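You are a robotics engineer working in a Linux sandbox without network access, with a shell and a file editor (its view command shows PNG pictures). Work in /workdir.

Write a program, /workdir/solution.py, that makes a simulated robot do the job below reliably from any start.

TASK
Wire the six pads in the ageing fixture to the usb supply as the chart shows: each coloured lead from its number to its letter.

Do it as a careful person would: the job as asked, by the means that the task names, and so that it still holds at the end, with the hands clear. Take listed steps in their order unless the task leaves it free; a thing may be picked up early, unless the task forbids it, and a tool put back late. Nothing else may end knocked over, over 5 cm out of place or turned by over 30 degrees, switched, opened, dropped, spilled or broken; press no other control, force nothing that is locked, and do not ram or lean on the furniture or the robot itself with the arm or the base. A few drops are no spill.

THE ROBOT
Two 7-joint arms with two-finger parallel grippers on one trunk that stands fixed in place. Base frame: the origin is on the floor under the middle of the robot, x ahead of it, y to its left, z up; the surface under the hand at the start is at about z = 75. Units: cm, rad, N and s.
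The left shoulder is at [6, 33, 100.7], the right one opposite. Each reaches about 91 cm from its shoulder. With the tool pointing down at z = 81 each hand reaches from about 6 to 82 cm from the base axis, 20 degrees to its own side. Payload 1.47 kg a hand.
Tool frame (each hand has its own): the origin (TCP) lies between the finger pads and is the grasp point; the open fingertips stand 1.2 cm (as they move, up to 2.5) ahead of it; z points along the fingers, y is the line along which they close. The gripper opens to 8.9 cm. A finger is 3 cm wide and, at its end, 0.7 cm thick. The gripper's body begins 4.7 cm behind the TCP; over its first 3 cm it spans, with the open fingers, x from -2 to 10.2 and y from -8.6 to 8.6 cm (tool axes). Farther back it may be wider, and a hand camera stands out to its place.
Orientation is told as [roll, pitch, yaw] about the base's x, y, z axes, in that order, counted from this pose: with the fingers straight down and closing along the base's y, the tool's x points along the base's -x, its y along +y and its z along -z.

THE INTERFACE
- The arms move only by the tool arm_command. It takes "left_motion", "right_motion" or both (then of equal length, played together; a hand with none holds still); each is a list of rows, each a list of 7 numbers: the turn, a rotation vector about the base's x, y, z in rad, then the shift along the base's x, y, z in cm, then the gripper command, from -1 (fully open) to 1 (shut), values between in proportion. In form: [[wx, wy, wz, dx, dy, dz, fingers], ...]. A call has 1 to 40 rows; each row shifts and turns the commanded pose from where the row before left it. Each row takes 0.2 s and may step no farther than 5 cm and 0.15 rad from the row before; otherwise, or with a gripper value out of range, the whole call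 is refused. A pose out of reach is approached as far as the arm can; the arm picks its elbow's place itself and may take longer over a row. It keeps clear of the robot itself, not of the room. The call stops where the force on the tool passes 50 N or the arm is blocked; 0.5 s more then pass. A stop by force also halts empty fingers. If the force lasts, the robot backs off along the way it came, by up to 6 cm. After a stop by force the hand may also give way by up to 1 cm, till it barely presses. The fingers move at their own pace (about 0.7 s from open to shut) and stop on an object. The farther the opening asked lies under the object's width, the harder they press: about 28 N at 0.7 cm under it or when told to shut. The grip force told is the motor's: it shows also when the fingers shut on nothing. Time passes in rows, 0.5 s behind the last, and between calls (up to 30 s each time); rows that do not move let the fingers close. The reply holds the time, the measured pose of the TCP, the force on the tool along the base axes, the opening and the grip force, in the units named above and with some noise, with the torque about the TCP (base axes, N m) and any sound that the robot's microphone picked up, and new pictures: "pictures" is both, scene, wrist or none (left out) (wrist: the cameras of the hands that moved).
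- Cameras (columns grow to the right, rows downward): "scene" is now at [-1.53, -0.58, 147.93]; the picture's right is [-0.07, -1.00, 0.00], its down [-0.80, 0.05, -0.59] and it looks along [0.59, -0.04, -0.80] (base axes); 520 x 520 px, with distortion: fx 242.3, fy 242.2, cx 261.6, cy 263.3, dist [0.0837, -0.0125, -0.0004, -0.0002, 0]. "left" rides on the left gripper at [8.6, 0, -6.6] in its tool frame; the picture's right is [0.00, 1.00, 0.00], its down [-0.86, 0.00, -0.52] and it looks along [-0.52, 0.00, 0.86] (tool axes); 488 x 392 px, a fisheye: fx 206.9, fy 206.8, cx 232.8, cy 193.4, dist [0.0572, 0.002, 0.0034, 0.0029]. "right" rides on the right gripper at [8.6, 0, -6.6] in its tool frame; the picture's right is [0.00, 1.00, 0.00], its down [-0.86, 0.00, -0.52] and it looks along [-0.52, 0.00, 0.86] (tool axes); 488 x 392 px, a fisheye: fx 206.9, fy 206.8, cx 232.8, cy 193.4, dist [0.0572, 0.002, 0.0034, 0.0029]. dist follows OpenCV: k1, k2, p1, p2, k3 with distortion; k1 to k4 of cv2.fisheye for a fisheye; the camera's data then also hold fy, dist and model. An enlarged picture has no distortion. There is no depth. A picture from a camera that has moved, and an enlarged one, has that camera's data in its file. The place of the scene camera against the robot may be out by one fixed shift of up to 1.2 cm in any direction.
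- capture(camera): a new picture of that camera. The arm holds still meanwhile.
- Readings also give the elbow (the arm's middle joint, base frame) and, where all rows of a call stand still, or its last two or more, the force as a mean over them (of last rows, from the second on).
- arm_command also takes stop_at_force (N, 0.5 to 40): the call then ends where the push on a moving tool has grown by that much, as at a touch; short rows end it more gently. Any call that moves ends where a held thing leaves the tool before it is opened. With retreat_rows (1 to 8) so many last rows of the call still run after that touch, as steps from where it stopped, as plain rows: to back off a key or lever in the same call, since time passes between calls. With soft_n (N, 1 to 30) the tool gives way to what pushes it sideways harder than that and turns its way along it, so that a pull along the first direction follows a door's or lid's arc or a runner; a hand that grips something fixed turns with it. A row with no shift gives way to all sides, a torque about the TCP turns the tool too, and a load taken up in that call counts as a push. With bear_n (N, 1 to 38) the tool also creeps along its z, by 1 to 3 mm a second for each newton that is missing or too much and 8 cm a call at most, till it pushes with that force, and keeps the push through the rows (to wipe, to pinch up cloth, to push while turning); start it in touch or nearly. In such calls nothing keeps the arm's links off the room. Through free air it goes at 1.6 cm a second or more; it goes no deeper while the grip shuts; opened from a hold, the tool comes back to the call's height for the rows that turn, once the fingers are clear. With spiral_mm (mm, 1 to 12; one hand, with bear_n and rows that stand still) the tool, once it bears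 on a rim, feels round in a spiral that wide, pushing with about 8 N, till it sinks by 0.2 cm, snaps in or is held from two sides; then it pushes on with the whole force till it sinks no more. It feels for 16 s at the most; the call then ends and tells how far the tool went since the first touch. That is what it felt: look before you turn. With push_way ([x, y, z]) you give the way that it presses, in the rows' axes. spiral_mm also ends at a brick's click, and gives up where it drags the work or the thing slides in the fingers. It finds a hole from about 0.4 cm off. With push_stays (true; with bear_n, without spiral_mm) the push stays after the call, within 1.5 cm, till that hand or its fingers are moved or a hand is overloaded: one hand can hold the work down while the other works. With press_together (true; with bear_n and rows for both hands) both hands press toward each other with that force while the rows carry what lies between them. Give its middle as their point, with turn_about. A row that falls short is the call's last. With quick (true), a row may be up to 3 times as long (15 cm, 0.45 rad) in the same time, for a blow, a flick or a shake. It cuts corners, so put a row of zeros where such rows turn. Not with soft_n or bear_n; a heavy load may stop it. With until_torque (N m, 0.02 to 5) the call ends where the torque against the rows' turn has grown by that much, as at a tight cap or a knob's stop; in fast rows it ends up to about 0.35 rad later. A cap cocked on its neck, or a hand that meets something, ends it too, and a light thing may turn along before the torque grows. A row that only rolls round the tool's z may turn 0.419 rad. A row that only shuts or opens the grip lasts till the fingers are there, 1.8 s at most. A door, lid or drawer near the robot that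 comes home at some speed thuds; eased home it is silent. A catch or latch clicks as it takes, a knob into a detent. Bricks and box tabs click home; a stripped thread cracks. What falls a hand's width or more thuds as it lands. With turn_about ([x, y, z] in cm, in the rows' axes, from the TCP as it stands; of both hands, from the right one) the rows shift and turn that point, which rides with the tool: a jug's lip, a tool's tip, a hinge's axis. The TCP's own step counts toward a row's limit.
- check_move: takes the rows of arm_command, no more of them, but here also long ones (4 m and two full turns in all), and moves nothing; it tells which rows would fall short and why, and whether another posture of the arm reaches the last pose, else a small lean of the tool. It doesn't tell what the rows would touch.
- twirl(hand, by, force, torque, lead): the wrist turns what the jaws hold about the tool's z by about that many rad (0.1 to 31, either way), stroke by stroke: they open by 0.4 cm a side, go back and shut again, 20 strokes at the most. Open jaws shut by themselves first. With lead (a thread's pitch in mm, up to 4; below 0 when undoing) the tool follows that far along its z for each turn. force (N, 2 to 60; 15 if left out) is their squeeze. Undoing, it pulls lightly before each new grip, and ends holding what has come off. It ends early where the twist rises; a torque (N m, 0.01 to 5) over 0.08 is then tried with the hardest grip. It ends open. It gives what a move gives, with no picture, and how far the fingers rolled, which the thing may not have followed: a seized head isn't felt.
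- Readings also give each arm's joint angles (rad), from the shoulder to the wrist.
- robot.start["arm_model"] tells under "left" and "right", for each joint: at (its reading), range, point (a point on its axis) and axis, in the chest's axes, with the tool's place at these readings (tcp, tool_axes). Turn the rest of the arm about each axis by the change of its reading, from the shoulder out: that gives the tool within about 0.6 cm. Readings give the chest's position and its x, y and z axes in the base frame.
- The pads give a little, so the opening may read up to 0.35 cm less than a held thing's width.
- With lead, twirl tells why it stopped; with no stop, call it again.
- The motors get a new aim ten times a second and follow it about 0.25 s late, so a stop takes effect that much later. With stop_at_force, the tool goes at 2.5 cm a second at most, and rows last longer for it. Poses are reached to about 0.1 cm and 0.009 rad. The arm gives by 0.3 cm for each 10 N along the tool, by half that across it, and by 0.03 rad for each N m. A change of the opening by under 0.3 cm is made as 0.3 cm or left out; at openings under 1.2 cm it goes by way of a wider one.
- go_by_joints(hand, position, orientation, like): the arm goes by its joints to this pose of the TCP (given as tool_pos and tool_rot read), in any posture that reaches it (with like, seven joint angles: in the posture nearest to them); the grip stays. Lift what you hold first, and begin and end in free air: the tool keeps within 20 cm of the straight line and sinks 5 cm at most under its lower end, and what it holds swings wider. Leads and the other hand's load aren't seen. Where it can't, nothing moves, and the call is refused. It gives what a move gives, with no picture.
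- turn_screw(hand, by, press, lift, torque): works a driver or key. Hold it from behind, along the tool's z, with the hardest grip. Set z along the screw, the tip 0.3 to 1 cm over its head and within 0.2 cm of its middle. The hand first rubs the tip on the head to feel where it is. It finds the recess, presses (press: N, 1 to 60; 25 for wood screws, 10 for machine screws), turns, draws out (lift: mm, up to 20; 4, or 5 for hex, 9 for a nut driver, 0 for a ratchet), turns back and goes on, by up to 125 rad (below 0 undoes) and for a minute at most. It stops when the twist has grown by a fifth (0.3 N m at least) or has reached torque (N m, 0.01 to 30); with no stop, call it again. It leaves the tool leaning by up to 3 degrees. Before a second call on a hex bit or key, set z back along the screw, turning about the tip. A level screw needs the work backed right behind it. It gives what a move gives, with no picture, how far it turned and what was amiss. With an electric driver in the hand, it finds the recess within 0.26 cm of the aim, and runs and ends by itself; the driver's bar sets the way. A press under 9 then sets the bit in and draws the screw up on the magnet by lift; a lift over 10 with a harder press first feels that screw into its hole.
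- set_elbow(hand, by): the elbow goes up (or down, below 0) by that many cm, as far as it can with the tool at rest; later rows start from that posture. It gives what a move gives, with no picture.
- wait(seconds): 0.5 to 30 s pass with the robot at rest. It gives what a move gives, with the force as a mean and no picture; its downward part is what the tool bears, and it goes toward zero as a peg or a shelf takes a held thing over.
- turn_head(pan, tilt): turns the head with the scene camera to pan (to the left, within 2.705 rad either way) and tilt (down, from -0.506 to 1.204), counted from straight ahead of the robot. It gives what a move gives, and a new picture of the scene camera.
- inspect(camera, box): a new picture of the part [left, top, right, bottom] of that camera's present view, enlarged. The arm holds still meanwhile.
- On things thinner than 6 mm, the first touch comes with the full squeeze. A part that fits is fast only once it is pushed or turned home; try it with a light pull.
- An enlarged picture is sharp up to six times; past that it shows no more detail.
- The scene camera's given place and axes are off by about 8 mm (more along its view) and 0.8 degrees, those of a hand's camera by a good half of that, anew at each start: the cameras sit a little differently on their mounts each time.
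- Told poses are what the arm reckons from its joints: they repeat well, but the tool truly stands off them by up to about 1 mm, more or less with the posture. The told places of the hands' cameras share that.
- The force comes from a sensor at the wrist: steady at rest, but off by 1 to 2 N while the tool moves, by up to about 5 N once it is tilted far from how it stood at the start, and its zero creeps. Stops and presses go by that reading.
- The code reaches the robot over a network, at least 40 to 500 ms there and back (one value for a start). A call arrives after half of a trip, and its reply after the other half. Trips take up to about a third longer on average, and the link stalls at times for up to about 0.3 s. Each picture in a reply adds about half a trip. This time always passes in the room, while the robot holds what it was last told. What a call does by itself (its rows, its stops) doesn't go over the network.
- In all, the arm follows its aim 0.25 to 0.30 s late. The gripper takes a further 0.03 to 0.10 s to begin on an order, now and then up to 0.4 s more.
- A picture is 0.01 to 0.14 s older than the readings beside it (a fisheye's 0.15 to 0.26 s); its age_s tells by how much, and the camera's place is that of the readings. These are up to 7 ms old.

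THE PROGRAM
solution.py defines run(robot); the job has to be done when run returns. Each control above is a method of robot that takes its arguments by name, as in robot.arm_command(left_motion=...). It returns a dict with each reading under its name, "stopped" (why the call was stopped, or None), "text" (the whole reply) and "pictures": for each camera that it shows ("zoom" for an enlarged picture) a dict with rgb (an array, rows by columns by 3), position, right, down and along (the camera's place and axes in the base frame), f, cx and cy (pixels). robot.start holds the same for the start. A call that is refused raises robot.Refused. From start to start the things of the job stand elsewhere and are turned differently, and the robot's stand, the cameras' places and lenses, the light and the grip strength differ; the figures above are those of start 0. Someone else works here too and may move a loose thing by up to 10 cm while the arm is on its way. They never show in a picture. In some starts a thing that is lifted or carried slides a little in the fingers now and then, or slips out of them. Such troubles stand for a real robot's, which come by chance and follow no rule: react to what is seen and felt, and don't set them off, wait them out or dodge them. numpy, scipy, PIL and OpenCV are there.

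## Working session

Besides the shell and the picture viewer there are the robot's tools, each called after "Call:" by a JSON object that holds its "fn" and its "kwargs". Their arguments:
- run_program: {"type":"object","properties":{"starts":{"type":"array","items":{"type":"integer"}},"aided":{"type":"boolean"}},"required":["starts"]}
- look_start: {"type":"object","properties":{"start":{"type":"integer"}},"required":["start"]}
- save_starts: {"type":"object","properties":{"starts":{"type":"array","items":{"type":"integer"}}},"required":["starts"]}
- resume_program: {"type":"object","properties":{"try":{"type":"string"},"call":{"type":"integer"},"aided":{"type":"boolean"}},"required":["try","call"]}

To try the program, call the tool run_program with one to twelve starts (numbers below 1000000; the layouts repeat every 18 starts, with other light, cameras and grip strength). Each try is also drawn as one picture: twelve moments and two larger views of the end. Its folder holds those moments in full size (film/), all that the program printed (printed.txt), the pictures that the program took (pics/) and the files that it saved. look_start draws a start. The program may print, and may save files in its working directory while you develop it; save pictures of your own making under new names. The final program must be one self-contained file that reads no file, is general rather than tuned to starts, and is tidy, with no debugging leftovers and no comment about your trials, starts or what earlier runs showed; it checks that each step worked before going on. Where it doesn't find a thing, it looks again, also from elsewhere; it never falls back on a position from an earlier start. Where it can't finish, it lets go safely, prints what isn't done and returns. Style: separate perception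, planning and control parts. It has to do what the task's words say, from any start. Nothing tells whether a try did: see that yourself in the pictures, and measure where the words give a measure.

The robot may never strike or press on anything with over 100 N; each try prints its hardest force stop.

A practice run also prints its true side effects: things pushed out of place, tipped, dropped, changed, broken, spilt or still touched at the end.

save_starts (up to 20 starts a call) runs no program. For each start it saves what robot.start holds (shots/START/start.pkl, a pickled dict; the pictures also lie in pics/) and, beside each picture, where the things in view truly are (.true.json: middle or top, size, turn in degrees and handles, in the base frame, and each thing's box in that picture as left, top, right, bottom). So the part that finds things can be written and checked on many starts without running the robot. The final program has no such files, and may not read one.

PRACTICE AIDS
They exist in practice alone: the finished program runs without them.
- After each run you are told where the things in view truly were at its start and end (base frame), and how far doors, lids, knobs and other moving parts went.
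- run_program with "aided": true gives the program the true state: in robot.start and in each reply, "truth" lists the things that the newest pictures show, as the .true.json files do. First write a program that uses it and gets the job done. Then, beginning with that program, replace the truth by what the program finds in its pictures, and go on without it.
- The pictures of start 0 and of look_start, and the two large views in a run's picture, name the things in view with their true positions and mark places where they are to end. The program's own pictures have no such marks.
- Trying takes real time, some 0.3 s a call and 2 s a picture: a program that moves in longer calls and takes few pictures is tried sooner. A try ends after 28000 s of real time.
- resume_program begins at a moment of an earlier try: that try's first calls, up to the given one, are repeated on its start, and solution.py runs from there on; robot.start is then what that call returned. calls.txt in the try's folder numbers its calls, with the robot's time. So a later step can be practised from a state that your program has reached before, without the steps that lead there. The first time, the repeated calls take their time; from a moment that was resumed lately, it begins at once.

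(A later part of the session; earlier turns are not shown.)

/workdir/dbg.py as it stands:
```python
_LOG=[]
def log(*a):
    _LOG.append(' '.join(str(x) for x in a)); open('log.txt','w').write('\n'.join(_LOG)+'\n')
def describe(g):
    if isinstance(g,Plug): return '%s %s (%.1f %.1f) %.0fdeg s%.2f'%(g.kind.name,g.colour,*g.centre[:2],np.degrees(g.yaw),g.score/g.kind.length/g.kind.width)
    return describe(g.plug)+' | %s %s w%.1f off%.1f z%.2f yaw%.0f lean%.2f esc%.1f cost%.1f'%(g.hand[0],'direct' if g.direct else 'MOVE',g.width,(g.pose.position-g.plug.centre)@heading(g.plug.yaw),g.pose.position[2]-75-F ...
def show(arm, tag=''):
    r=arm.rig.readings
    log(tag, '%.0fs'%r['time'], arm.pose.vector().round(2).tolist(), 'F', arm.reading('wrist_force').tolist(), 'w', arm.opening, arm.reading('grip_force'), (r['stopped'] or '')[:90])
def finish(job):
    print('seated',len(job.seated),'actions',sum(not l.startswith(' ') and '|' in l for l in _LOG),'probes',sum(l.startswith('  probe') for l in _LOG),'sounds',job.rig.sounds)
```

```bash
cd /workdir && cat src/25_calib.py src/30_plugs.py
```

```text
# =============================================================================
# Perception: where the cameras truly sit
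# =============================================================================

def adjust(sightings, panels, errors, spread, free_panels):
    """Fits the cameras' errors (and the panels, if free) to the slots that were seen.

    sightings: (camera, picture, panel's index, {socket: pixel}); spread: how far
    off (rad, cm) a camera may be.  Returns the panels, the errors and the misfit in cm.
    """
    cameras = sorted({sighting[0] for sighting in sightings})
    known = np.array([[*panel.centre, panel.yaw] for panel in panels])

    def unpack(x):
        rows = known + free_panels * x[:known.size].reshape(known.shape)
        return ([Panel(row[:3], row[3]) for row in rows],
                {**errors, **dict(zip(cameras, x[known.size:].reshape(-1, 6)))})

    def misses(x):
        fitted, offsets = unpack(x)
        gaps = []
        for camera, picture, index, slots in sightings:
            view = View(picture, offsets[camera])
            sights = fitted[index].sockets()[list(slots)] - view.position
            gaps.append(np.cross(sights, view.rays(list(slots.values()))))
        return np.concatenate(gaps)

    def residuals(x):
        fitted, offsets = unpack(x)
        priors = [offsets[camera] / np.repeat(spread, 3) for camera in cameras]
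        heights = [(panel.centre[2] - TABLE_Z - SOCKET_HEIGHT) / 0.02 for panel in fitted]
        return np.concatenate([misses(x).ravel() / 0.04, *priors, heights, x[:known.size] / 3])

    start = np.concatenate([np.zeros(known.size), *(errors[camera] for camera in cameras)])
    x = least_squares(residuals, start, loss="soft_l1", f_scale=2.0, x_scale="jac").x
    return (*unpack(x), float(np.median(np.linalg.norm(misses(x), axis=1))))


# =============================================================================
# Perception: the leads on the table
# =============================================================================

@dataclass
class Plug:
    """A loose plug: the middle of its body and the way its tip points."""
    colour: str
    kind: Kind
    centre: np.ndarray
    yaw: float
    score: float = 0.0

    def parts(self):
        """Body, tip and sleeve, each as (middle along the plug, length, width, height)."""
        k = self.kind
        return ((0.0, k.length, k.width, k.height),
                ((k.length + k.tip_length) / 2, k.tip_length, k.tip_width, k.tip_height),
                (-k.length / 2 - k.sleeve, 2 * k.sleeve, 1.2 * CORD, 1.2 * CORD))


def ramp(values, middle, width):
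    return np.clip((values - middle) / width + 0.5, 0, 1)


def is_mat(hue, saturation):
    return (hue > 140) & (hue < 200) & (saturation > 0.35)


def levelled(view):
    """The picture, with its exposure evened out by the green mat."""
    rgb = view.rgb.astype(np.float32) / 255
    hue, saturation, value = cv2.split(cv2.cvtColor(rgb, cv2.COLOR_RGB2HSV))
    mat = is_mat(hue, saturation) & (value > 0.15)
    return rgb * np.float32(0.6 / np.percentile(value[mat], 60) if mat.any() else 1)


def colour_shares(rgb):
    """How far each pixel shows each lead's colour, bare metal and the mat."""
    hue, saturation, value = cv2.split(cv2.cvtColor(rgb, cv2.COLOR_RGB2HSV))
    lit, strong = ramp(saturation * value, 0.085, 0.04), ramp(saturation, 0.36, 0.16)
    bands = {"red": (-40, 12), "orange": (12, 36), "yellow": (36, 110), "mat": (110, 203), "blue": (203, 320)}
    hue = (hue + 40) % 360 - 40
    shares = {name: lit * strong * ((hue >= low) & (hue < high)) for name, (low, high) in bands.items()}
    neutral = 1 - lit * strong
    shares["white"] = neutral * ramp(value, 0.55, 0.15)
    shares["black"] = neutral * (1 - ramp(value, 0.38, 0.1))
    shares["metal"] = neutral - shares["white"] - shares["black"]
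    return shares


class TableMap:
    """The table from above, out of pictures taken from one place; rows run along x."""

    def __init__(self, views, panels, centre, size, step):
        self.eye, self.step = views[0].position, step
        level = np.array([centre[0], centre[1], TABLE_Z + WIDE.height / 2])
        self.points = patch(level, across(0.0), heading(0.0), size[1], size[0], step)
        rgb = np.zeros(self.points.shape, np.float32)
        seen = np.zeros(rgb.shape[:2], bool)
        for view in views:
            inside = view.shows(self.points)
            rgb[inside] = view.sample(self.points, levelled(view))[inside]
            seen |= inside
        self.rgb = rgb
        shares = colour_shares(rgb)
        disc = np.ones((int(4.5 / step) | 1,) * 2, np.uint8)
        table = cv2.morphologyEx(np.uint8(shares["mat"] > 0.5), cv2.MORPH_CLOSE, disc) > 0
        self.table = table & seen & np.all([panel.distance(self.points) > 0.3 for panel in panels], 0)
        self.shares = {name: np.float32(share * self.table) for name, share in shares.items()}

    def at(self, image, points):
        """An image laid out like the map, at the points."""
        cells = (np.asarray(points)[..., :2] - self.points[0, 0, :2]) / self.step
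        return ndimage.map_coordinates(image, np.moveaxis(cells, -1, 0), order=1)

    def window(self, centre, radius):
        low, high = ((centre[:2] + side * radius - self.points[0, 0, :2]) / self.step for side in (-1, 1))
        return tuple(slice(max(int(a), 0), max(int(b) + 1, 0)) for a, b in zip(low, high))

    def outlines(self, plug, points, margin=0.0):
        """How far each of the plug's parts hides the points from the eye."""
        axes = np.array([heading(plug.yaw), across(plug.yaw)])
        sight = plug.centre - self.eye
        slope = np.append(axes @ sight / -sight[2], 0.0)
        normal = np.array([-slope[1], slope[0]]) / (np.linalg.norm(slope) + 1e-9)
        u, v = np.moveaxis((points - plug.centre) @ axes.T, -1, 0)
        found = []
        for middle, length, width, height in plug.parts():
            outside = np.maximum.reduce([
                np.abs(u - middle) - (length + height * abs(slope[0])) / 2,
                np.abs(v) - (width + height * abs(slope[1])) / 2,
                np.abs((u - middle) * normal[0] + v * normal[1]) - np.abs(normal) @ [length, width] / 2])
            found.append(np.float32(1 - ramp(outside, margin, 2 * self.step)))
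        return found[0], found[1] * (1 - found[0]), found[2] * (1 - found[0])

    def evidence(self, colour, where):
        """How much each cell of a window speaks for a plug's body, tip and sleeve."""
        own, mat = self.shares[colour][where], self.shares["mat"][where] + ~self.table[where]
        neutral = sum(self.shares[name][where] for name in ("white", "black", "metal"))
        if colour in ("white", "black"):
            return own - mat, 0.6 * (neutral - mat) - 0.3 * own, 1.5 * own - mat
        return own - mat - 0.5 * neutral, 0.6 * (neutral - mat) - 0.3 * own, 1.5 * own - mat

    def fit_plug(self, colour, kind, near):
        """The plug of that colour and kind that best fits the map near a point."""
        where = self.window(near, 4.6)
        points, evidence = self.points[where], self.evidence(colour, where)
        skip = max(int(0.15 / self.step), 1)
        coarse = [np.ascontiguousarray(layer[::skip, ::skip], np.float32) for layer in evidence]
        grid = patch(near, across(0.0), heading(0.0), 6.2, 6.2, self.step * skip)
        if np.any(np.less(coarse[0].shape, grid.shape[:2])):
            return Plug(colour, kind, near, 0.0)
        guesses = []
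        for yaw in np.radians(np.arange(0, 360, 10)):
            masks = self.outlines(Plug(colour, kind, near, yaw), grid)
            scores = sum(cv2.matchTemplate(layer, mask, cv2.TM_CCORR) for layer, mask in zip(coarse, masks))
            row, column = np.unravel_index(scores.argmax(), scores.shape)
            guesses.append((scores.max(), *(points[row * skip, column * skip] + near - grid[0, 0])[:2], yaw))
        guess = np.array(max(guesses)[1:])

        def posed(x, score=0.0):
            return Plug(colour, kind, np.array([x[0], x[1], TABLE_Z + kind.height / 2]), wrap(x[2]), score)

        close = sum(self.outlines(posed(guess), points, 0.5)) > 0
        points, evidence = points[close], [layer[close] for layer in evidence]

        def misfit(x):
            return -sum(mask @ layer for mask, layer in zip(self.outlines(posed(x), points), evidence)) * self.step ** 2

        result = minimize(misfit, guess, method="Nelder-Mead", options={
            "initial_simplex": np.vstack([guess, guess + 0.08 * np.eye(3)]), "xatol": 0.005, "fatol": 0.01})
        return posed(result.x, -result.fun)

    def plugs(self, colour, kinds):
        """The loose plugs of a colour, one of each kind at the most."""
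        thick = cv2.GaussianBlur(self.shares[colour], (0, 0), 0.55 / self.step)
        spots = []
        while len(spots) < len(kinds) + 2 and thick.max() > 0.45:
            near = self.points[np.unravel_index(thick.argmax(), thick.shape)]
            spots.append([self.fit_plug(colour, kind, near) for kind in kinds])
            where = self.window(near, 5.0)
            taken = self.outlines(max(spots[-1], key=lambda plug: plug.score), self.points[where], 0.5)[0]
            thick[where] *= (taken == 0) & (np.linalg.norm(self.points[where] - near, axis=-1) > 1.0)
        options = [[None] + [spot[i] for spot in spots if spot[i].score > 0.5 * kind.length * kind.width]
                   for i, kind in enumerate(kinds)]
        choices = [[plug for plug in choice if plug] for choice in product(*options)]
        return max((plugs for plugs in choices
                    if all(np.linalg.norm(a.centre - b.centre) > 1.2 for a, b in combinations(plugs, 2))),
                   key=lambda plugs: sum(plug.score for plug in plugs))

    def trace_cord(self, plug, length=12.0):
        """Points along the plug's cord, half a cm apart, each with the heading toward the plug."""
        share = cv2.GaussianBlur(self.shares[plug.colour], (0, 0), 0.12 / self.step)
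        point = plug.centre - (plug.kind.length / 2 + plug.kind.sleeve) * heading(plug.yaw)
        yaw, turns, path = plug.yaw, np.linspace(-0.5, 0.5, 21), []
        for _ in range(int(2 * length)):
            ways = np.array([heading(yaw + turn) for turn in turns])
            support = self.at(share, point - ways[:, None] * np.linspace(0.3, 1.5, 7)[:, None]).mean(1)
            best = np.argmax(support - 0.1 * np.abs(turns))
            if support[best] < 0.35:
                break
            point, yaw = point - 0.5 * ways[best], yaw + turns[best]
            path.append((point, yaw))
        return path


class Surroundings:
    """What lies on and round a plug and would be in the fingers' way."""

    def __init__(self, table, plug):
        self.table, self.plug = table, plug
        self.cord = table.trace_cord(plug)
        where = table.window(plug.centre, 17.0)
        points = table.points[where]
        own = sum(table.outlines(plug, points, 0.2))
        for point, _ in self.cord:
            near = table.window(point, 1.0)
            own[tuple(slice(a.start - b.start, a.stop - b.start) for a, b in zip(near, where))] += (
                np.linalg.norm(table.points[near][..., :2] - point[:2], axis=-1) < 0.45)
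        self.clutter = np.float32(1 - table.shares["mat"])
        self.clutter[where] *= own < 0.5
        disc = cv2.getStructuringElement(cv2.MORPH_ELLIPSE, (int(0.75 / table.step) | 1,) * 2)
        self.bulk = cv2.morphologyEx(self.clutter, cv2.MORPH_OPEN, disc)
        self.cover = np.zeros_like(self.clutter)
        body = table.outlines(plug, points, -0.2)[0]
        self.cover[where] = body * sum(table.shares[name][where] for name in COLOURS if name != plug.colour)

    def areas(self, centre, yaw, length, width):
        """The cm^2 of cords, of thicker things, and of cords on top of the plug, in a rectangle."""
        points = patch(centre, heading(yaw), across(yaw), length, width, 0.1)
        return [0.01 * self.table.at(layer, points).sum() for layer in (self.clutter, self.bulk, self.cover)]
```

```bash
cd /workdir && cat src/40_plan.py src/50_control.py
```

```text
# =============================================================================
# Planning
# =============================================================================

REACH = (30.0, 70.0)       # of the wrist from the shoulder, seen from above
LEAD_SPAN = 40.0           # how far a plug may be laid from its seated twin
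CARRY_Z = 84.8
OVERHANG = 0.45            # of a plug's body past the fingers, in the best grip


@dataclass(frozen=True)
class Pose:
    """A place of the TCP; yaw counts on past a full turn, as the wrist winds."""
    position: np.ndarray
    yaw: float
    pitch: float = 0.0
    roll: float = 0.0

    def vector(self):
        return np.array([*self.position, self.roll, self.pitch, self.yaw])

    def axes(self):
        return tool_axes(self.roll, self.pitch, self.yaw)

    def shifted(self, shift):
        return replace(self, position=self.position + shift)

    def withdrawn(self, distance):
        return self.shifted(-distance * self.axes()[:, 2])


@dataclass
class Grip:
    """A way to take hold of a lead; a direct grip is fit for pushing the plug home."""
    plug: Plug
    hand: str
    pose: Pose
    width: float
    direct: bool
    escape: np.ndarray
    cost: float


def bearing(hand, position):
    """The heading from a hand's shoulder to a position."""
    return np.arctan2(position[1] - 33.0 * SIDE[hand], position[0] - 6.0)


def wound(hand, position, yaw):
    """The yaw, give or take full turns, that lies in the wrist's range."""
    first = bearing(hand, position) - 0.15 * SIDE[hand]
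    return first + SIDE[hand] * (SIDE[hand] * (yaw - first) % (2 * np.pi))


def in_reach(hand, pose):
    wrist = pose.withdrawn(25.0).position
    return REACH[0] < np.hypot(wrist[0] - 6.0, wrist[1] - 33.0 * SIDE[hand]) < REACH[1]


def gripper_hull():
    """Points on the nearly shut gripper and its camera, in the tool frame."""
    heights = np.arange(0, 14, 0.35)
    widths = np.interp(heights, [0, 1.8, 1.9, 4.5, 6.5, 6.9], [1.75, 1.75, 2.25, 2.65, 3.9, 5.5])
    return np.array([(x, side * min(width, 3.0 if x > 3 else width), FINGERTIP - height)
                     for height, width in zip(heights, widths) for side in (-1, 0, 1)
                     for x in ((-1.5, 1.5) if height < 7.2 else (-2.0, 2.5, 6.0, 10.2))])


HULL = gripper_hull()


def is_clear(pose, panels, margin=0.25):
    """Whether the gripper keeps off the boxes and off what stands behind their faces."""
    points = pose.position + HULL @ pose.axes().T
    for panel in panels:
        low = points[:, 2] < TABLE_Z + BOX_HEIGHT + margin
        behind = (points - panel.centre) @ heading(panel.yaw) > 3.0
        if np.any((panel.distance(points) < margin) & (low | behind)):
            return False
    return True


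def socket_pose(panel, index):
    """About where the TCP stands when a plug goes into a socket."""
    return Pose(panel.sockets()[index] - 1.5 * heading(panel.yaw) + 2.3 * UP, panel.yaw)


def holding_pose(hand, point, yaw, width, lean, height):
    """The pose that has the point between the fingertips, the lower one at a height over the table."""
    axis = tool_axes(lean, 0.0, yaw)[:, 2]
    z = TABLE_Z + height + FINGERTIP * np.cos(lean) + (width / 2 + 1.0) * abs(np.sin(lean))
    position = point + axis * (z - point[2]) / axis[2]
    return Pose(position, wound(hand, position, yaw), 0.0, lean)


def holds(around):
    """The places along a lead where it may be gripped: (point, yaw, width, overhang, cost)."""
    plug, kind = around.plug, around.plug.kind
    for overhang in (OVERHANG, 0.8, 1.15, 1.5, 1.85, -0.1, -0.7, -1.3, -1.9):
        point = plug.centre + (kind.length / 2 - overhang - FINGER_WIDTH / 2) * heading(plug.yaw) + 0.2 * UP
        cords, bulk, cover = around.areas(point, plug.yaw, FINGER_WIDTH + 0.4, kind.width + 2.3)
        yield point, plug.yaw, kind.width, overhang, abs(overhang - OVERHANG) + cords + 10 * bulk + 20 * cover
    for (front, _), (point, _), (back, _) in zip(around.cord[1:], around.cord[3:], around.cord[5:]):
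        yaw = np.arctan2(*(front - back)[1::-1])
        cords, bulk, _ = around.areas(point, yaw, FINGER_WIDTH + 0.4, CORD + 2.5)
        overhang = np.linalg.norm(point - plug.centre)
        yield point, yaw, CORD, overhang, 1 + 0.2 * overhang + 4 * cords + 10 * bulk


def plan_grip(around, hands, panels, target, failures):
    """The best grip on a plug that is bound for the target pose, or None."""
    plug, grips = around.plug, []
    littered = around.areas(plug.centre, plug.yaw, plug.kind.length + 2.6, plug.kind.width + 2.3)[0] > 0.15
    for (point, yaw, width, overhang, cost), hand, flip in product(holds(around), hands, (0.0, np.pi)):
        on_body = width > CORD
        for lean in (0.0, 0.09, -0.09, 0.17, -0.17, 0.25, -0.25) if on_body else (0.0,):
            height = max((0.42 if littered else 0.2) - 1.5 * abs(lean), 0.05) if on_body else 0.0
            pose = holding_pose(hand, point, yaw + flip, width, lean, height)
            if in_reach(hand, pose) and is_clear(pose, panels):
                break
        else:
            continue
        direct = not flip and OVERHANG <= overhang <= plug.kind.length - 1.3 and in_reach(hand, target)
        escape = (-1 if overhang > 0 else 1) * (2.5 if on_body else 6.0) * littered * heading(plug.yaw)
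        if not (in_reach(hand, pose.shifted(escape)) and is_clear(pose.shifted(escape), panels)):
            escape = np.zeros(3)
        tried = sum(np.linalg.norm(failed.position - pose.position) < 1.0 for failed in failures)
        cost += 5 * (not direct) + 0.5 * bool(flip) + 4 * abs(lean) + 0.1 * abs(pose.yaw) + 4 * tried
        grips.append(Grip(plug, hand, pose, width, direct, escape, cost))
    return min(grips, key=lambda grip: grip.cost, default=None)


def look_pose(grip, panels):
    """A pose from which the hand's camera looks steeply down on the plug."""
    centre = grip.plug.centre * [1, 1, 0] + (TABLE_Z + 11.8) * UP
    for ahead, back in ((4, 0), (2, 0), (0, 0), (2, 3), (0, 3), (0, 6)):
        pose = Pose(centre + ahead * heading(grip.pose.yaw) - back * heading(panels[0].yaw), grip.pose.yaw)
        if in_reach(grip.hand, pose) and is_clear(pose, panels, 0.8):
            return pose
    return grip.pose.withdrawn(9.0)


def plan_laying(grip, table, panels, target, anchor):
    """The pose that lays the gripped plug on a free spot from which it can go to its socket."""
    plug, options = grip.plug, []
    clutter = cv2.GaussianBlur(np.float32(1 - table.shares["mat"]), (0, 0), 0.6 / table.step)
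    footprint = patch(-0.7 * heading(plug.yaw), heading(plug.yaw), across(plug.yaw), 8.0, 5.0, 0.5)
    inside = ndimage.distance_transform_edt(np.pad(table.table, 1))[1:-1, 1:-1] * table.step
    for spot in patch(plug.centre, heading(0.0), across(0.0), 61, 61, 1.0).reshape(-1, 3):
        shift = spot - plug.centre
        pose = Pose(grip.pose.position + shift, grip.pose.yaw)
        pose = replace(pose, yaw=wound(grip.hand, pose.position, pose.yaw))
        regrip = Pose(spot + 2.3 * UP, plug.yaw)
        if (np.linalg.norm(shift) < 4 or table.at(inside, spot[None])[0] < 7 or not in_reach(grip.hand, pose)
                or anchor is not None and np.linalg.norm(spot - anchor) > LEAD_SPAN
                or not any(in_reach(hand, target) and all(in_reach(hand, regrip.shifted([0, y, 0])) for y in (-4, 4))
                           for hand in SIDE)):
            continue
        cost = (30 * table.at(clutter, spot + footprint).mean() + 0.1 * np.linalg.norm(shift)
                + 0.05 * np.linalg.norm(spot - target.position) + abs(pose.yaw - grip.pose.yaw))
        options.append((cost, pose))
    return next((pose for _, pose in sorted(options, key=lambda option: option[0]) if is_clear(pose, panels, 1.0)),
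                grip.pose)


def carry_path(start, goal, panel):
    """Poses at carrying height from start to over the goal; the turn is made well off the boxes."""
    forward = heading(panel.yaw)

    def raised(pose, distance):
        position = pose.position * [1, 1, 0] + CARRY_Z * UP
        return Pose(position - max((position - panel.centre) @ forward + distance, 0) * forward, pose.yaw)

    distance = 11.0 if abs(start.yaw - goal.yaw) > 2.2 else 7.0
    return [raised(start, distance), raised(goal, distance), raised(goal, 0.0)]


# =============================================================================
# Control
# =============================================================================

class Rig:
    """The robot with its last readings and the errors of its cameras."""

    def __init__(self, robot):
        self.robot = robot
        self.readings = dict(robot.start)
        self.errors = {camera: np.zeros(6) for camera in ("scene", "left", "right")}
        self.sounds = []
        self.lenses = dict(robot.start["pictures"])
        self.arms = {hand: Arm(self, hand) for hand in SIDE}

    def call(self, control, **arguments):
        reply = getattr(self.robot, control)(**arguments)
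        self.readings.update(reply)
        self.sounds += re.findall(r"heard: (.*)", reply["text"])
        return reply

    def heard(self, sound):
        """Whether that sound came since it was last asked about."""
        others = [other for other in self.sounds if sound not in other]
        came, self.sounds = len(others) < len(self.sounds), others
        return came

    def capture(self, camera):
        return View(self.robot.capture(camera=camera)["pictures"][camera], self.errors[camera])

    def wide_view(self, camera):
        """The camera as it stands now, without a new picture."""
        lens = self.lenses[camera]
        if camera in self.arms:
            pose = self.arms[camera].pose
            right, down, along = np.array([[0, 1, 0], [-0.855, 0, -0.518], [-0.518, 0, 0.855]]) @ pose.axes().T
            lens = {**lens, "right": right, "down": down, "along": along,
                    "position": pose.position + pose.axes() @ CAMERA_MOUNT}
        return View(lens, self.errors[camera])

    def enlarge(self, camera, points):
        """An enlarged picture that takes in the points."""
        wide = self.wide_view(camera)
        pixels = wide.project(np.reshape(points, (-1, 3)))
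        size = np.array(wide.rgb.shape[1::-1])
        half = np.clip(np.ptp(pixels, axis=0).max() / 2, size.max() / 13, size.min() / 2 - 1)
        middle = np.clip((pixels.min(0) + pixels.max(0)) / 2, half, size - 1 - half)
        box = [int(v) for v in (*(middle - half), *(middle + half))]
        return View(self.robot.inspect(camera=camera, box=box)["pictures"]["zoom"], self.errors[camera])


class Arm:
    """Moves one hand through poses and works its fingers."""

    REST_JOINTS = (0.6, -1.12, -0.75, 2.3, -0.67, 1.77, -2.78)

    def __init__(self, rig, hand):
        self.rig, self.hand = rig, hand
        self.fingers = -1.0
        self.rest = Pose(np.array([28.0, 52.0 * SIDE[hand], 105.0]), 0.3 * SIDE[hand])

    def reading(self, name):
        return np.array(self.rig.readings[f"{self.hand}_{name}"], float)

    @property
    def pose(self):
        position, (roll, pitch, yaw) = self.reading("tool_pos"), self.reading("tool_rot")
        about = bearing(self.hand, position) + SIDE[self.hand] * (np.pi + self.reading("joint angles")[6])
        return Pose(position, about + wrap(yaw - about), pitch, roll)

    def rows(self, poses, step):
        """Rows from the present pose through the given ones."""
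        rows, last = [], self.pose
        for pose in poses:
            start, change = last.vector(), pose.vector() - last.vector()
            count = int(max(np.linalg.norm(change[:3]) / step, np.abs(change[3:]).sum() / 0.145)) + 1
            for i in range(count):
                before, after = (tool_axes(*(start + change * k / count)[3:]) for k in (i, i + 1))
                turn = Rotation.from_matrix(after @ before.T).as_rotvec()
                rows.append([*turn.tolist(), *(change[:3] / count).tolist(), self.fingers])
            last = pose
        return rows

    def still(self, count):
        return [[0.0] * 6 + [self.fingers]] * count

    def play(self, rows, **options):
        """Plays rows, up to the first stop; returns the last reply."""
        for first in range(0, len(rows), 40):
            reply = self.rig.call("arm_command", **{f"{self.hand}_motion": rows[first:first + 40]}, **options)
            if reply["stopped"]:
                break
        return reply

    def move(self, *poses, step=4.5, settle=0, **options):
        """Goes through the poses; tells whether the hand got to the last one."""
        reply = self.play(self.rows(poses, step) + self.still(settle), **options)
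        miss = self.pose.vector() - poses[-1].vector()
        return not reply["stopped"] and np.linalg.norm(miss[:3]) < 0.6 and np.abs(miss[3:]).max() < 0.05

    def settle(self, pose):
        """Goes to a pose close by, as exactly as the arm can."""
        for _ in range(4):
            self.move(pose, step=1.0, settle=1)
            if np.abs(self.pose.position - pose.position).max() < 0.05:
                break

    def feel(self, way, force, step=0.1):
        """Creeps along a way till the push has grown by the force; tells whether it did."""
        count = int(np.linalg.norm(way) / step) + 1
        rows = [[0.0, 0.0, 0.0, *(way / count).tolist(), self.fingers]] * count
        return bool(self.play(rows + self.still(1), stop_at_force=force)["stopped"])

    @property
    def opening(self):
        return float(self.reading("gripper_width"))

    def set_opening(self, width):
        """Sets the opening that the next rows ask for."""
        self.fingers = float(np.clip(1 - 2 * width / FULL_OPENING, -1, 1))

    def grip(self, width):
        self.set_opening(width)
        self.play(self.still(1))

    def park(self):
        """Takes the hand to its place of rest, with the elbow out and the wrist unwound."""
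        pose = self.pose
        if pose.position[2] < 100 or abs(pose.yaw) < np.pi:
            if np.linalg.norm(pose.position - self.rest.position) > 1:
                self.move(replace(pose, position=pose.position * [1, 1, 0] + max(pose.position[2], 88) * UP), self.rest)
        if np.abs(self.reading("joint angles") - self.REST_JOINTS).max() > 0.6:
            self.rig.call("go_by_joints", hand=self.hand, position=self.rest.position.tolist(),
                          orientation=[0.0, 0.0, self.rest.yaw], like=list(self.REST_JOINTS))
```

```bash
cd /workdir && cat src/60_survey.py src/70_job.py; cat expbase.py
```

```text
class Unfinished(Exception):
    """The job can't go on."""


def box_corners(centre, size):
    return np.array([centre + np.array(size) * [x, y, z] / 2 for x in (-1, 1) for y in (-1, 1) for z in (-1, 1)])


def survey_panels(rig):
    """Finds the supply and the fixture with the head camera; also gives its close views of them."""
    for x, y in ((68, -5), (58, 5), (76, -15), (62, 20), (62, -30), (50, -5)):
        wide = rig.enlarge("scene", box_corners(np.array([x, y, 82.0]), (30, 90, 14)))
        panels = find_panels(wide)
        if len(panels) == 2:
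            return panels, wide
    raise Unfinished("the supply and the fixture were not found")


def survey_chart(rig, panels, wide):
    """For each colour and kind of plug, the index of its socket."""
    middle = (panels[0].centre + panels[1].centre) / 2
    for attempt in range(6):
        views = [rig.enlarge("scene", box_corners(panel.centre, (4, 30, 8))) for panel in panels]
        bars = find_bars(wide.rgb)
        if bars is not None:
            ends = wide.position + 100 * wide.rays(bars.reshape(-1, 2))
            close = rig.enlarge("scene", ends.mean(0) + (ends - ends.mean(0)) * (2.1 + 0.15 * attempt))
            chart = read_chart(close.rgb)
            if chart:
                orders = [match_signs([signs[k] for signs in chart.values()], read_labels(views[k], panels[k]))
                          for k in (0, 1)]
                if all(order is not None for order in orders):
                    return {(colour, kind): int(index) for kind, order in zip((WIDE, SMALL), orders)
                            for colour, index in zip(chart, order)}, views
        wide = rig.enlarge("scene", box_corners(middle + [20, 0, 15], (20, 60 + 10 * attempt, 30)))
    raise Unfinished("the chart could not be read")


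def calibration_poses(hand, panel):
    """Poses from which a hand's camera sees a panel from different sides."""
    side = SIDE[hand]
    for back, aside, up, yaw, pitch, roll in ((11, 2, 10, 0.15, -0.35, 0.0), (7, -5, 6, 0.15, 0.0, 0.0),
                                             (8, 0, 8, 0.5, -0.1, -0.4), (9, -3, 8, 0.3, -0.1, 0.4),
                                             (10, 0, 7, 0.9, 0.0, 0.0), (13, 4, 8, 1.6, 0.0, 0.0)):
        position = panel.centre - back * heading(panel.yaw) + side * aside * across(panel.yaw) + up * UP
        yield Pose(position, panel.yaw + side * yaw, pitch, side * roll)


def calibrate(rig, panels, head_views):
    """Measures the panels with the hands' cameras, and each camera's error by them."""
    shots = []
    for hand, arm in rig.arms.items():
        own = max(panels, key=lambda panel: panel.centre[1] * SIDE[hand])
        for pose in calibration_poses(hand, own):
            arm.move(pose, settle=1)
            shots.append((hand, rig.capture(hand).picture))
        arm.park()
    for reach in (1.5, 0.5):
        sightings = [(hand, picture, index, find_slots(View(picture, rig.errors[hand]), panel, reach))
                     for hand, picture in shots for index, panel in enumerate(panels)]
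        sightings = [s for s in sightings if len(s[3]) >= 2]
        panels, rig.errors, misfit = adjust(sightings, panels, rig.errors, (0.015, 0.7), True)
    log([len(s[3]) for s in sightings], panels, misfit) #DBG
    sightings = [("scene", view.picture, index, find_slots(view, panels[index], 1.8))
                 for index, view in enumerate(head_views)]
    _, rig.errors, misfit = adjust(sightings, panels, rig.errors, (0.015, 0.9), False)
    log([len(s[3]) for s in sightings], {k: v.round(4).tolist() for k, v in rig.errors.items()}, misfit) #DBG
    return panels


class Job:
    """Wires the leads one plug at a time, looking at the table anew before each."""

    SEARCH = ((0, 0), (0, -0.25), (0, 0.25), (0.17, 0), (-0.17, 0), (0, -0.5), (0, 0.5),
              (0.17, -0.3), (-0.17, -0.3), (0.17, 0.3), (-0.17, 0.3))

    def __init__(self, rig, panels, wiring):
        self.rig, self.panels, self.wiring = rig, panels, wiring
        self.seated = set()
        self.failures = []

    def socket(self, colour, kind):
        return self.panels[kind is SMALL], self.wiring[colour, kind]

    def loose_kinds(self, colour):
        return [kind for kind in (WIDE, SMALL) if (colour, kind) not in self.seated]

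    def overview(self):
        middle = (self.panels[0].centre + self.panels[1].centre) / 2 * [1, 1, 0] + [-17, 0, TABLE_Z]
        views = [self.rig.enlarge("scene", box_corners(middle + [0, y, 0], (38, 48, 0))) for y in (-23, 23)]
        return TableMap(views, self.panels, middle, (42, 110), 0.08)

    def plan(self, table, plug, hands):
        target = socket_pose(*self.socket(plug.colour, plug.kind))
        return plan_grip(Surroundings(table, plug), hands, self.panels, target, self.failures)

    def choose(self, table):
        """The grip to go for next: an easy one, near the boxes, on a lead that is half done."""
        plugs = [plug for colour in COLOURS if self.loose_kinds(colour)
                 for plug in table.plugs(colour, self.loose_kinds(colour))]
        grips = filter(None, (self.plan(table, plug, SIDE) for plug in plugs))
        return min(grips, default=None, key=lambda grip: (
            grip.cost + 0.25 * min(panel.distance(grip.plug.centre) for panel in self.panels)
            + 3 * len(self.loose_kinds(grip.plug.colour))))

    def look_closely(self, arm, grip):
        """The grip, planned anew from the hand's own picture; None if the plug isn't there."""
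        arm.set_opening(grip.width + 0.7)
        pose = look_pose(grip, self.panels)
        if not arm.move(replace(pose, position=pose.position - [4, 0, -3]), pose, settle=1):
            return None
        near = grip.plug.centre
        view = self.rig.enlarge(arm.hand, box_corners(near - 2 * heading(grip.plug.yaw), (13, 13, 0)))
        table = TableMap([view], self.panels, near, (26, 26), 0.05)
        fits = [table.fit_plug(grip.plug.colour, kind, near) for kind in self.loose_kinds(grip.plug.colour)]
        plug = max(fits, key=lambda plug: plug.score)
        log('  close', [describe(p) for p in fits]) #DBG
        if plug.score < 0.5 * plug.kind.length * plug.kind.width:
            return None
        return self.plan(table, plug, [arm.hand])

    def take(self, arm, grip):
        """Lowers the fingers round the lead and shuts them; tells whether they hold what they should."""
        arm.set_opening(max(grip.width + 0.7, 1.3))
        if not arm.move(grip.pose.withdrawn(6.0), grip.pose.withdrawn(3.0), step=3.0):
            return False
        arm.settle(grip.pose.withdrawn(1.3))
        arm.feel(grip.pose.position - arm.pose.position, 3.0, step=0.2)
        show(arm, '  down %.2f' % (arm.pose.position[2] - grip.pose.position[2])) #DBG
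        if arm.pose.position[2] > grip.pose.position[2] + 0.3:
            return False
        arm.grip(0.0)
        show(arm, '  grip') #DBG
        return abs(arm.opening - grip.width) < 0.16

    def let_go(self, arm, width):
        arm.grip(max(width + 0.8, 1.3))
        arm.move(arm.pose.withdrawn(5.0), step=1.5)

    def carry(self, arm, poses, width):
        """Carries the held lead through the poses, giving way to a snag; tells whether it got there."""
        arrived = arm.move(*poses, step=0.5, stop_at_force=5.0)
        show(arm, '  carried') #DBG
        return arrived and abs(arm.opening - width) < 0.2

    def insert(self, arm, kind, tip, panel, index):
        """Pushes the held plug home; tip is where its end is thought to be in the tool frame."""
        forward, axes = heading(panel.yaw), tool_axes(yaw=panel.yaw)
        slot = panel.sockets()[index]

        def depth():
            pose = arm.pose
            return (pose.position + pose.axes() @ tip - slot) @ forward

        def aimed(before, aside, up):
            return Pose(slot - before * forward + aside * across(panel.yaw) + up * UP - axes @ tip, panel.yaw)

        if not arm.move(aimed(1.2, 0, 1.0), step=0.5, stop_at_force=5.0) or not arm.feel(2.6 * forward, 2.5):
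            return False
        slid = depth()
        log('  touch %.2f' % slid) #DBG
        tip = tip + [slid, 0, 0]
        if -tip[0] < FINGER_WIDTH / 2 + kind.tip_length or slid < -0.8:
            return False
        arm.move(arm.pose.shifted(-0.4 * forward))
        self.rig.heard("snap")
        for aside, up in self.SEARCH:
            arm.settle(aimed(0.3, aside, up))
            arm.feel((1.6 + kind.tip_length) * forward, 9.0)
            log('  probe', aside, up, (arm.pose.position + arm.pose.axes() @ tip - slot).round(2), arm.reading('wrist_force')) #DBG
            if depth() > 0.2:
                for force in (17.0, 24.0):
                    arm.feel(2.5 * forward, force)
                    log('  push', (arm.pose.position + arm.pose.axes() @ tip - slot).round(2), arm.reading('wrist_force'), self.rig.sounds) #DBG
                    if self.rig.heard("snap"):
                        return True
                return False
            self.rig.enlarge(arm.hand, box_corners(slot - 1.5 * forward, (5, 3, 2))) #DBG
            arm.move(arm.pose.shifted(-0.4 * forward))
        return False

    def lay_down(self, arm, grip, table):
        """Lays the held plug on a free spot."""
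        colour, kind = grip.plug.colour, grip.plug.kind
        panel, index = self.socket(colour, SMALL if kind is WIDE else WIDE)
        anchor = panel.sockets()[index] if len(self.loose_kinds(colour)) == 1 else None
        goal = plan_laying(grip, table, self.panels, socket_pose(*self.socket(colour, kind)), anchor)
        log('  lay', goal.vector().round(1)) #DBG
        if self.carry(arm, carry_path(arm.pose, goal, panel), grip.width):
            arm.move(goal.shifted(0.2 * UP), step=0.5, stop_at_force=3.0)

    def work(self, grip, table):
        """Takes a plug and seats it, or else moves it to where that will be easier."""
        arm, planned = self.rig.arms[grip.hand], grip
        grip = self.look_closely(arm, planned)
        if grip is None:
            self.failures.append(planned.pose)
            return
        log('  grip', describe(grip)) #DBG
        self.failures.append(grip.pose)
        if self.take(arm, grip):
            plug, taken = grip.plug, arm.pose
            tip = (plug.centre - taken.position) @ taken.axes() * [1, 0, 1] - [plug.kind.length / 2 + plug.kind.tip_length, 0, 0]
            freed = taken.shifted(grip.escape).withdrawn(0.4 * np.linalg.norm(grip.escape))
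            panel, index = self.socket(plug.colour, plug.kind)
            if self.carry(arm, [freed, freed.withdrawn(CARRY_Z - freed.position[2])], grip.width):
                over = Pose(panel.sockets()[index] - (1.2 - tip[0]) * heading(panel.yaw), panel.yaw)
                if (grip.direct and self.carry(arm, carry_path(arm.pose, over, panel), grip.width)
                        and self.insert(arm, plug.kind, tip, panel, index)):
                    self.seated.add((plug.colour, plug.kind))
                elif arm.opening > 0.2:
                    arm.move(arm.pose.shifted(-2.5 * grip.direct * heading(panel.yaw)), step=0.4)
                    self.lay_down(arm, grip, table)
        self.let_go(arm, grip.width)

    def run(self):
        for _ in range(40):
            if len(self.seated) == len(self.wiring):
                break
            table = self.overview()
            grip = self.choose(table)
            if grip is None:
                raise Unfinished("no plug to take")
            log('%.0f' % self.rig.readings['time'], len(self.seated), describe(grip), self.rig.sounds) #DBG
            self.work(grip, table)
            self.rig.arms[grip.hand].park()
        self.overview() #DBG


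def run(robot):
    rig = Rig(robot)
    for arm in rig.arms.values():
        arm.park()
    panels, wide = survey_panels(rig)
    wiring, views = survey_chart(rig, panels, wide)
    panels = calibrate(rig, panels, views)
    job = Job(rig, panels, wiring)
    try:
        job.run()
    except Unfinished as trouble:
        print(trouble)
    finish(job) #DBG
def show(arm, tag=''):
    r=arm.rig.readings
    print(tag, '%.1f'%r['time'], arm.hand[0], arm.pose.vector().round(3).tolist(), 'F', arm.reading('wrist_force').tolist(), 'w', arm.reading('gripper_width'), arm.reading('grip_force'), (r['stopped'] or '')[:60], [l for l in r['text'].split('\n') if l.startswith(('heard','felt','spiral'))])
def setup(robot):
    rig=Rig.__new__(Rig); rig.sounds=[]; rig.robot=robot; rig.readings=dict(robot.wait(seconds=0.5))
    rig.errors={'scene': np.array([-0.0026, 0.0063, 0.0092, 0.6008, 0.1702, -0.7621]), 'left': np.array([0.0059, -0.0036, -0.0064, -0.0625, -0.0236, -0.6263]), 'right': np.array([0.0026, -0.0143, 0.0026, 0.5366, 0.2065, 1.2833])}
    rig.lenses={c:robot.capture(camera=c)['pictures'][c] for c in rig.errors}
    rig.arms={h:Arm(rig,h) for h in SIDE}
    for a in rig.arms.values():
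        a.set_opening(0 if a.reading('grip_force')>5 else a.reading('gripper_width'))
    return rig
def pick(arm, x, y, yaw, width, back=0.65, clear=0.2):
    p=np.array([x,y,75+FINGERTIP+clear])-back*heading(yaw)
    arm.set_opening(width+0.7)
    arm.move(Pose(p+8*UP,yaw)); arm.move(Pose(p+2*UP,yaw))
    arm.move(Pose(p,yaw),step=0.5,stop_at_force=4); show(arm,'down')
    arm.grip(0); show(arm,'grip')
    return p
def overview(rig):
    rig.enlarge('scene', box_corners(np.array([50,-5,76.]),(36,84,2)))
```

```bash
cd /workdir && ls; ls runs | tail -20; ls survey; cat ov.py t6.py t7.py dev.py; cat exp7.py | head -80
```

```text
__pycache__
build.sh
cam.py
dbg.py
dev.py
exp1.py
exp2.py
exp3.py
exp4.py
exp5.py
exp6.py
exp7.py
expbase.py
lib0.py
mont.py
ortho.py
ov.py
pics
runs
shots
solution.py
src
start0
survey
t1.py
t2.py
t3.py
t4.py
t5.py
t6.py
t7.py
view
007_start7
007_start8
008_start10
008_start11
008_start12
008_start13
008_start14
008_start15
008_start16
008_start17
008_start9
009_start0
009_start6
010_start0
011_start0
012_start0
013_start0
014_start0
015_start0
016_start0
0
1
10
11
12
13
14
15
16
17
2
3
4
5
6
7
8
9
from dev import *
import sys
def mid(j): return View({**j,'rgb':None}).rays(np.array([260.,260.]))
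def overviews(run):
    zs=sorted(glob.glob(f'runs/{run}/pics/*zoom.png'),key=lambda f:int(os.path.basename(f).split('_')[0]))
    js=[json.load(open(z.replace('.png','.json'))) for z in zs]
    out=[]
    for i in range(len(zs)-1):
        a,b=js[i],js[i+1]
        if a['position'][2]>130 and b['position'][2]>130 and int(os.path.basename(zs[i]).split('_')[0])>25 and mid(a)[1]<mid(b)[1]-0.2: out.append((zs[i],zs[i+1]))
    return out
def render(pair,step,size=(76,40)):
    vs=[View(pic(z)) for z in pair]
    c=np.mean([v.on_plane(np.array([260.,260.]),np.array([0,0,75.])) for v in vs],0)
    P=patch(np.array([c[0]+2,c[1],75.5]),np.array([0,-1.,0]),np.array([-1.,0,0]),*size,step)
    out=np.zeros(P.shape,np.uint8)
    for v in vs:
        m=v.shows(P); out[m]=v.sample(P)[m]
    return out
if __name__=='__main__':
    if os.path.exists('view/a.png'): os.remove('view/a.png')
    o=overviews(sys.argv[1]); print(len(o))
    idx=[int(a) for a in sys.argv[2:]] or range(len(o))
    n=len(idx); cols=1 if n==1 else 2 if n<=6 else 3; step=76/(1500/cols) if n>1 else 0.07
    ims=[]
    for i in idx:
        im=render(o[i],step); cv2.putText(im,str(i),(4,18),0,0.6,(255,255,0),2); ims.append(im)
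    if os.path.exists('view/a.png'): os.remove('view/a.png')
    save(ims,cols,1)
from dev import *
import sys,time
def draw(m,plugs):
    im=np.clip(m.rgb*255,0,255).astype(np.uint8).copy()
    im[~m.table]//=2
    for p in plugs:
        for mid,l,w,h in p.parts():
            c=[p.centre+heading(p.yaw)*(mid+a*l/2)+across(p.yaw)*b*w/2 for a,b in((1,1),(1,-1),(-1,-1),(-1,1))]
            px=((np.array(c)[:,:2]-m.points[0,0,:2])/m.step)[:,::-1]
            cv2.polylines(im,[np.int32(px*16)],True,(255,0,255) if p.kind is WIDE else (0,255,0),1,cv2.LINE_AA,4)
    return im[::-1,::-1]
if __name__=='__main__':
  ims=[]
  for i in map(int,sys.argv[1:]):
    th=truth(i); vs=[View(pic(z)) for z in sorted(glob.glob(f'survey/{i}/*zoom.png'))]
    ps=find_panels(vs[0]); mid=(ps[0].centre+ps[1].centre)/2
    t=time.time()
    m=TableMap(vs,ps,mid-[16,0,0],(40,90),0.08)
    plugs=[p for c in COLOURS for p in m.plugs(c,(WIDE,SMALL))]
    err=np.array([[*(p.centre-th[n]['centre'])[:2],np.degrees(wrap(p.yaw-np.radians(th[n]['yaw']+90)))] for p in plugs for n in [f'{p.kind.name} {p.colour} plug'] if n in th])
    med=np.median(err,0); dev=np.abs(err-med).max(0)
    gaps=sorted(round(float(min(q.distance(p.centre) for q in ps)),1) for p in plugs)[:3]
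    print(i,len(plugs),'%.1fs'%(time.time()-t),med.round(2),dev.round(2),'minscore %.2f'%min(p.score/p.kind.length/p.kind.width for p in plugs),gaps)
    ims.append(draw(m,plugs))
  save(ims[:4],2,0.75)
from dev import *
import sys,time
exec(open('dbg.py').read())
for i in map(int,sys.argv[1:]):
    vs=[View(pic(z)) for z in sorted(glob.glob(f'survey/{i}/*zoom.png'))]
    ps=find_panels(vs[0]); mid=(ps[0].centre+ps[1].centre)/2
    m=TableMap(vs,ps,mid-[16,0,0],(40,90),0.08)
    wiring={(c,k):j for k,o in ((WIDE,'red yellow blue white black orange'),(SMALL,'yellow red white blue orange black')) for j,c in enumerate(o.split())}
    job=Job(None,ps,wiring); t=time.time()
    for c in COLOURS:
        for p in m.plugs(c,(WIDE,SMALL)):
            g=job.plan(m,p,SIDE); print(i,describe(g) if g else ('NONE',describe(p)))
            if g and not g.direct: print('    lay',plan_laying(g,m,ps,socket_pose(*job.socket(c,p.kind)),None).vector().round(1))
    print(time.time()-t)
import json, glob, os, re, cv2, numpy as np
from mont import mont
_src=''.join(open(f).read() for f in sorted(glob.glob('/workdir/src/*.py')))
exec(compile(_src,'solution_all','exec'))
def pic(path):
    path=path.replace('.png','')
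    d=json.load(open(path+'.json')); d['rgb']=cv2.imread(path+'.png')[:,:,::-1].copy()
    return d
def truth(i):
    th={}
    for c in ['scene','left','right']:
        for t in json.load(open(f'/workdir/shots/{i}/pics/000_{c}.true.json'))['things']: th[t['name']]=t
    return th
def save(ims,cols=3,scale=1,out='/workdir/view/a.png'):
    mont([np.ascontiguousarray(i[:,:,::-1]) if i.ndim==3 else i for i in ims],out,cols,scale)
def tr(rig,name):
    t=[t for t in rig.robot.capture(camera='scene')['truth'] if t['name']==name]
    if not t: return None
    t=t[0]; print('   ',{k:v for k,v in t.items() if k not in('box','size')}); return np.array(t['centre']),np.radians(t['yaw']+90)
def lgrip(arm,c,yaw,w,lean,op):
    pose=holding_pose(arm.hand,c-0.65*heading(yaw)+0.1*UP,yaw,w,lean,0)
    arm.set_opening(op); arm.move(pose.withdrawn(8),pose.withdrawn(2)); arm.settle(pose.withdrawn(0.8))
    arm.feel(1.3*pose.axes()[:,2],2.0); show(arm,'down %s'%lean); arm.grip(0); show(arm,'  grip')
    return pose
def run(robot):
    rig=setup(robot); L,R=rig.arms['left'],rig.arms['right']
    for name,arm,lean in (('small black plug',R,0.25),('small red plug',R,0.33),('small white plug',R,0.2)):
        c,yaw=tr(rig,name) if name=='small black plug' else {'small red plug':(np.array([56.3,-6.5,75.4]),np.radians(-78)),'small white plug':(np.array([58.2,7.1,75.4]),np.radians(-82))}[name]
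        pose=lgrip(arm,c,yaw,1.3,lean,1.85)
        arm.move(pose.withdrawn(3)); show(arm,'  up'); rig.enlarge(arm.hand, box_corners(arm.pose.withdrawn(-2).position,(5,5,3)))
        arm.move(pose.withdrawn(0.1),step=1); arm.grip(2.1); arm.move(pose.withdrawn(8))
    # press and drag
    R.set_opening(0); p=Pose(np.array([58.6,-18.6,78.8]),0)
    R.move(p.shifted(6*UP),p,step=3); R.feel(-1.2*UP,2.0); show(R,'press')
    R.play([[0,0,0,0,0,-0.1,1]]+R.still(1)); show(R)
    R.play([[0,0,0,-0.15,0.45,0,1]]*12); show(R)
    R.play([[0,0,0,-0.4,0,0,1]]*8); show(R); R.move(R.pose.shifted(6*UP)); R.park(); tr(rig,'small blue plug')
    # flip the wide yellow one
    c,yaw=np.array([37.8,-4.8,75.4]),np.radians(72)
    for roll,up in ((1.2,3.6),(0.75,0.6)):
        pose=lgrip(L,c,yaw,1.6,0,2.5)
        L.move(pose.shifted(5*UP)); q=replace(pose,roll=-roll); q=q.shifted(2.2*(pose.axes()[:,2]-q.axes()[:,2])+up*UP)
        L.move(q.shifted(3*UP)); L.move(q,step=0.5,stop_at_force=4); show(L,'rolled'); L.grip(2.6); L.move(q.withdrawn(3).shifted(4*UP)); L.move(pose.shifted(8*UP)); L.park()
        c,yaw=tr(rig,'wide yellow plug')
    overview(rig)
```

View /workdir/start0/pics/000_scene.png

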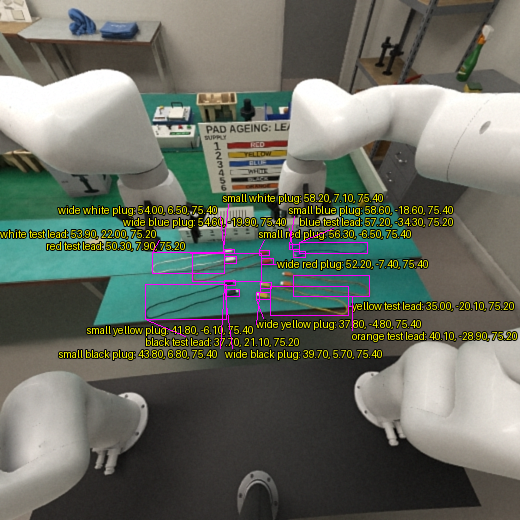

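```bash
cd /workdir && rm -f view/a.png && python3 t6.py 0 3 5 12
```

```text
0 12 5.0s [0.63 1.13 0.47] [0.24 0.21 2.76] minscore 1.16 [4.9, 5.2, 7.4]
3 12 3.9s [ 0.77 -0.26  0.68] [0.48 0.36 2.44] minscore 0.95 [2.3, 4.1, 6.4]
5 12 4.6s [-0.05 -0.05 -2.07] [0.44 0.29 2.44] minscore 0.90 [2.7, 4.5, 6.7]
12 12 3.3s [-1.75 -0.37  0.79] [0.32 0.61 3.28] minscore 1.00 [3.4, 4.6, 7.1]
```

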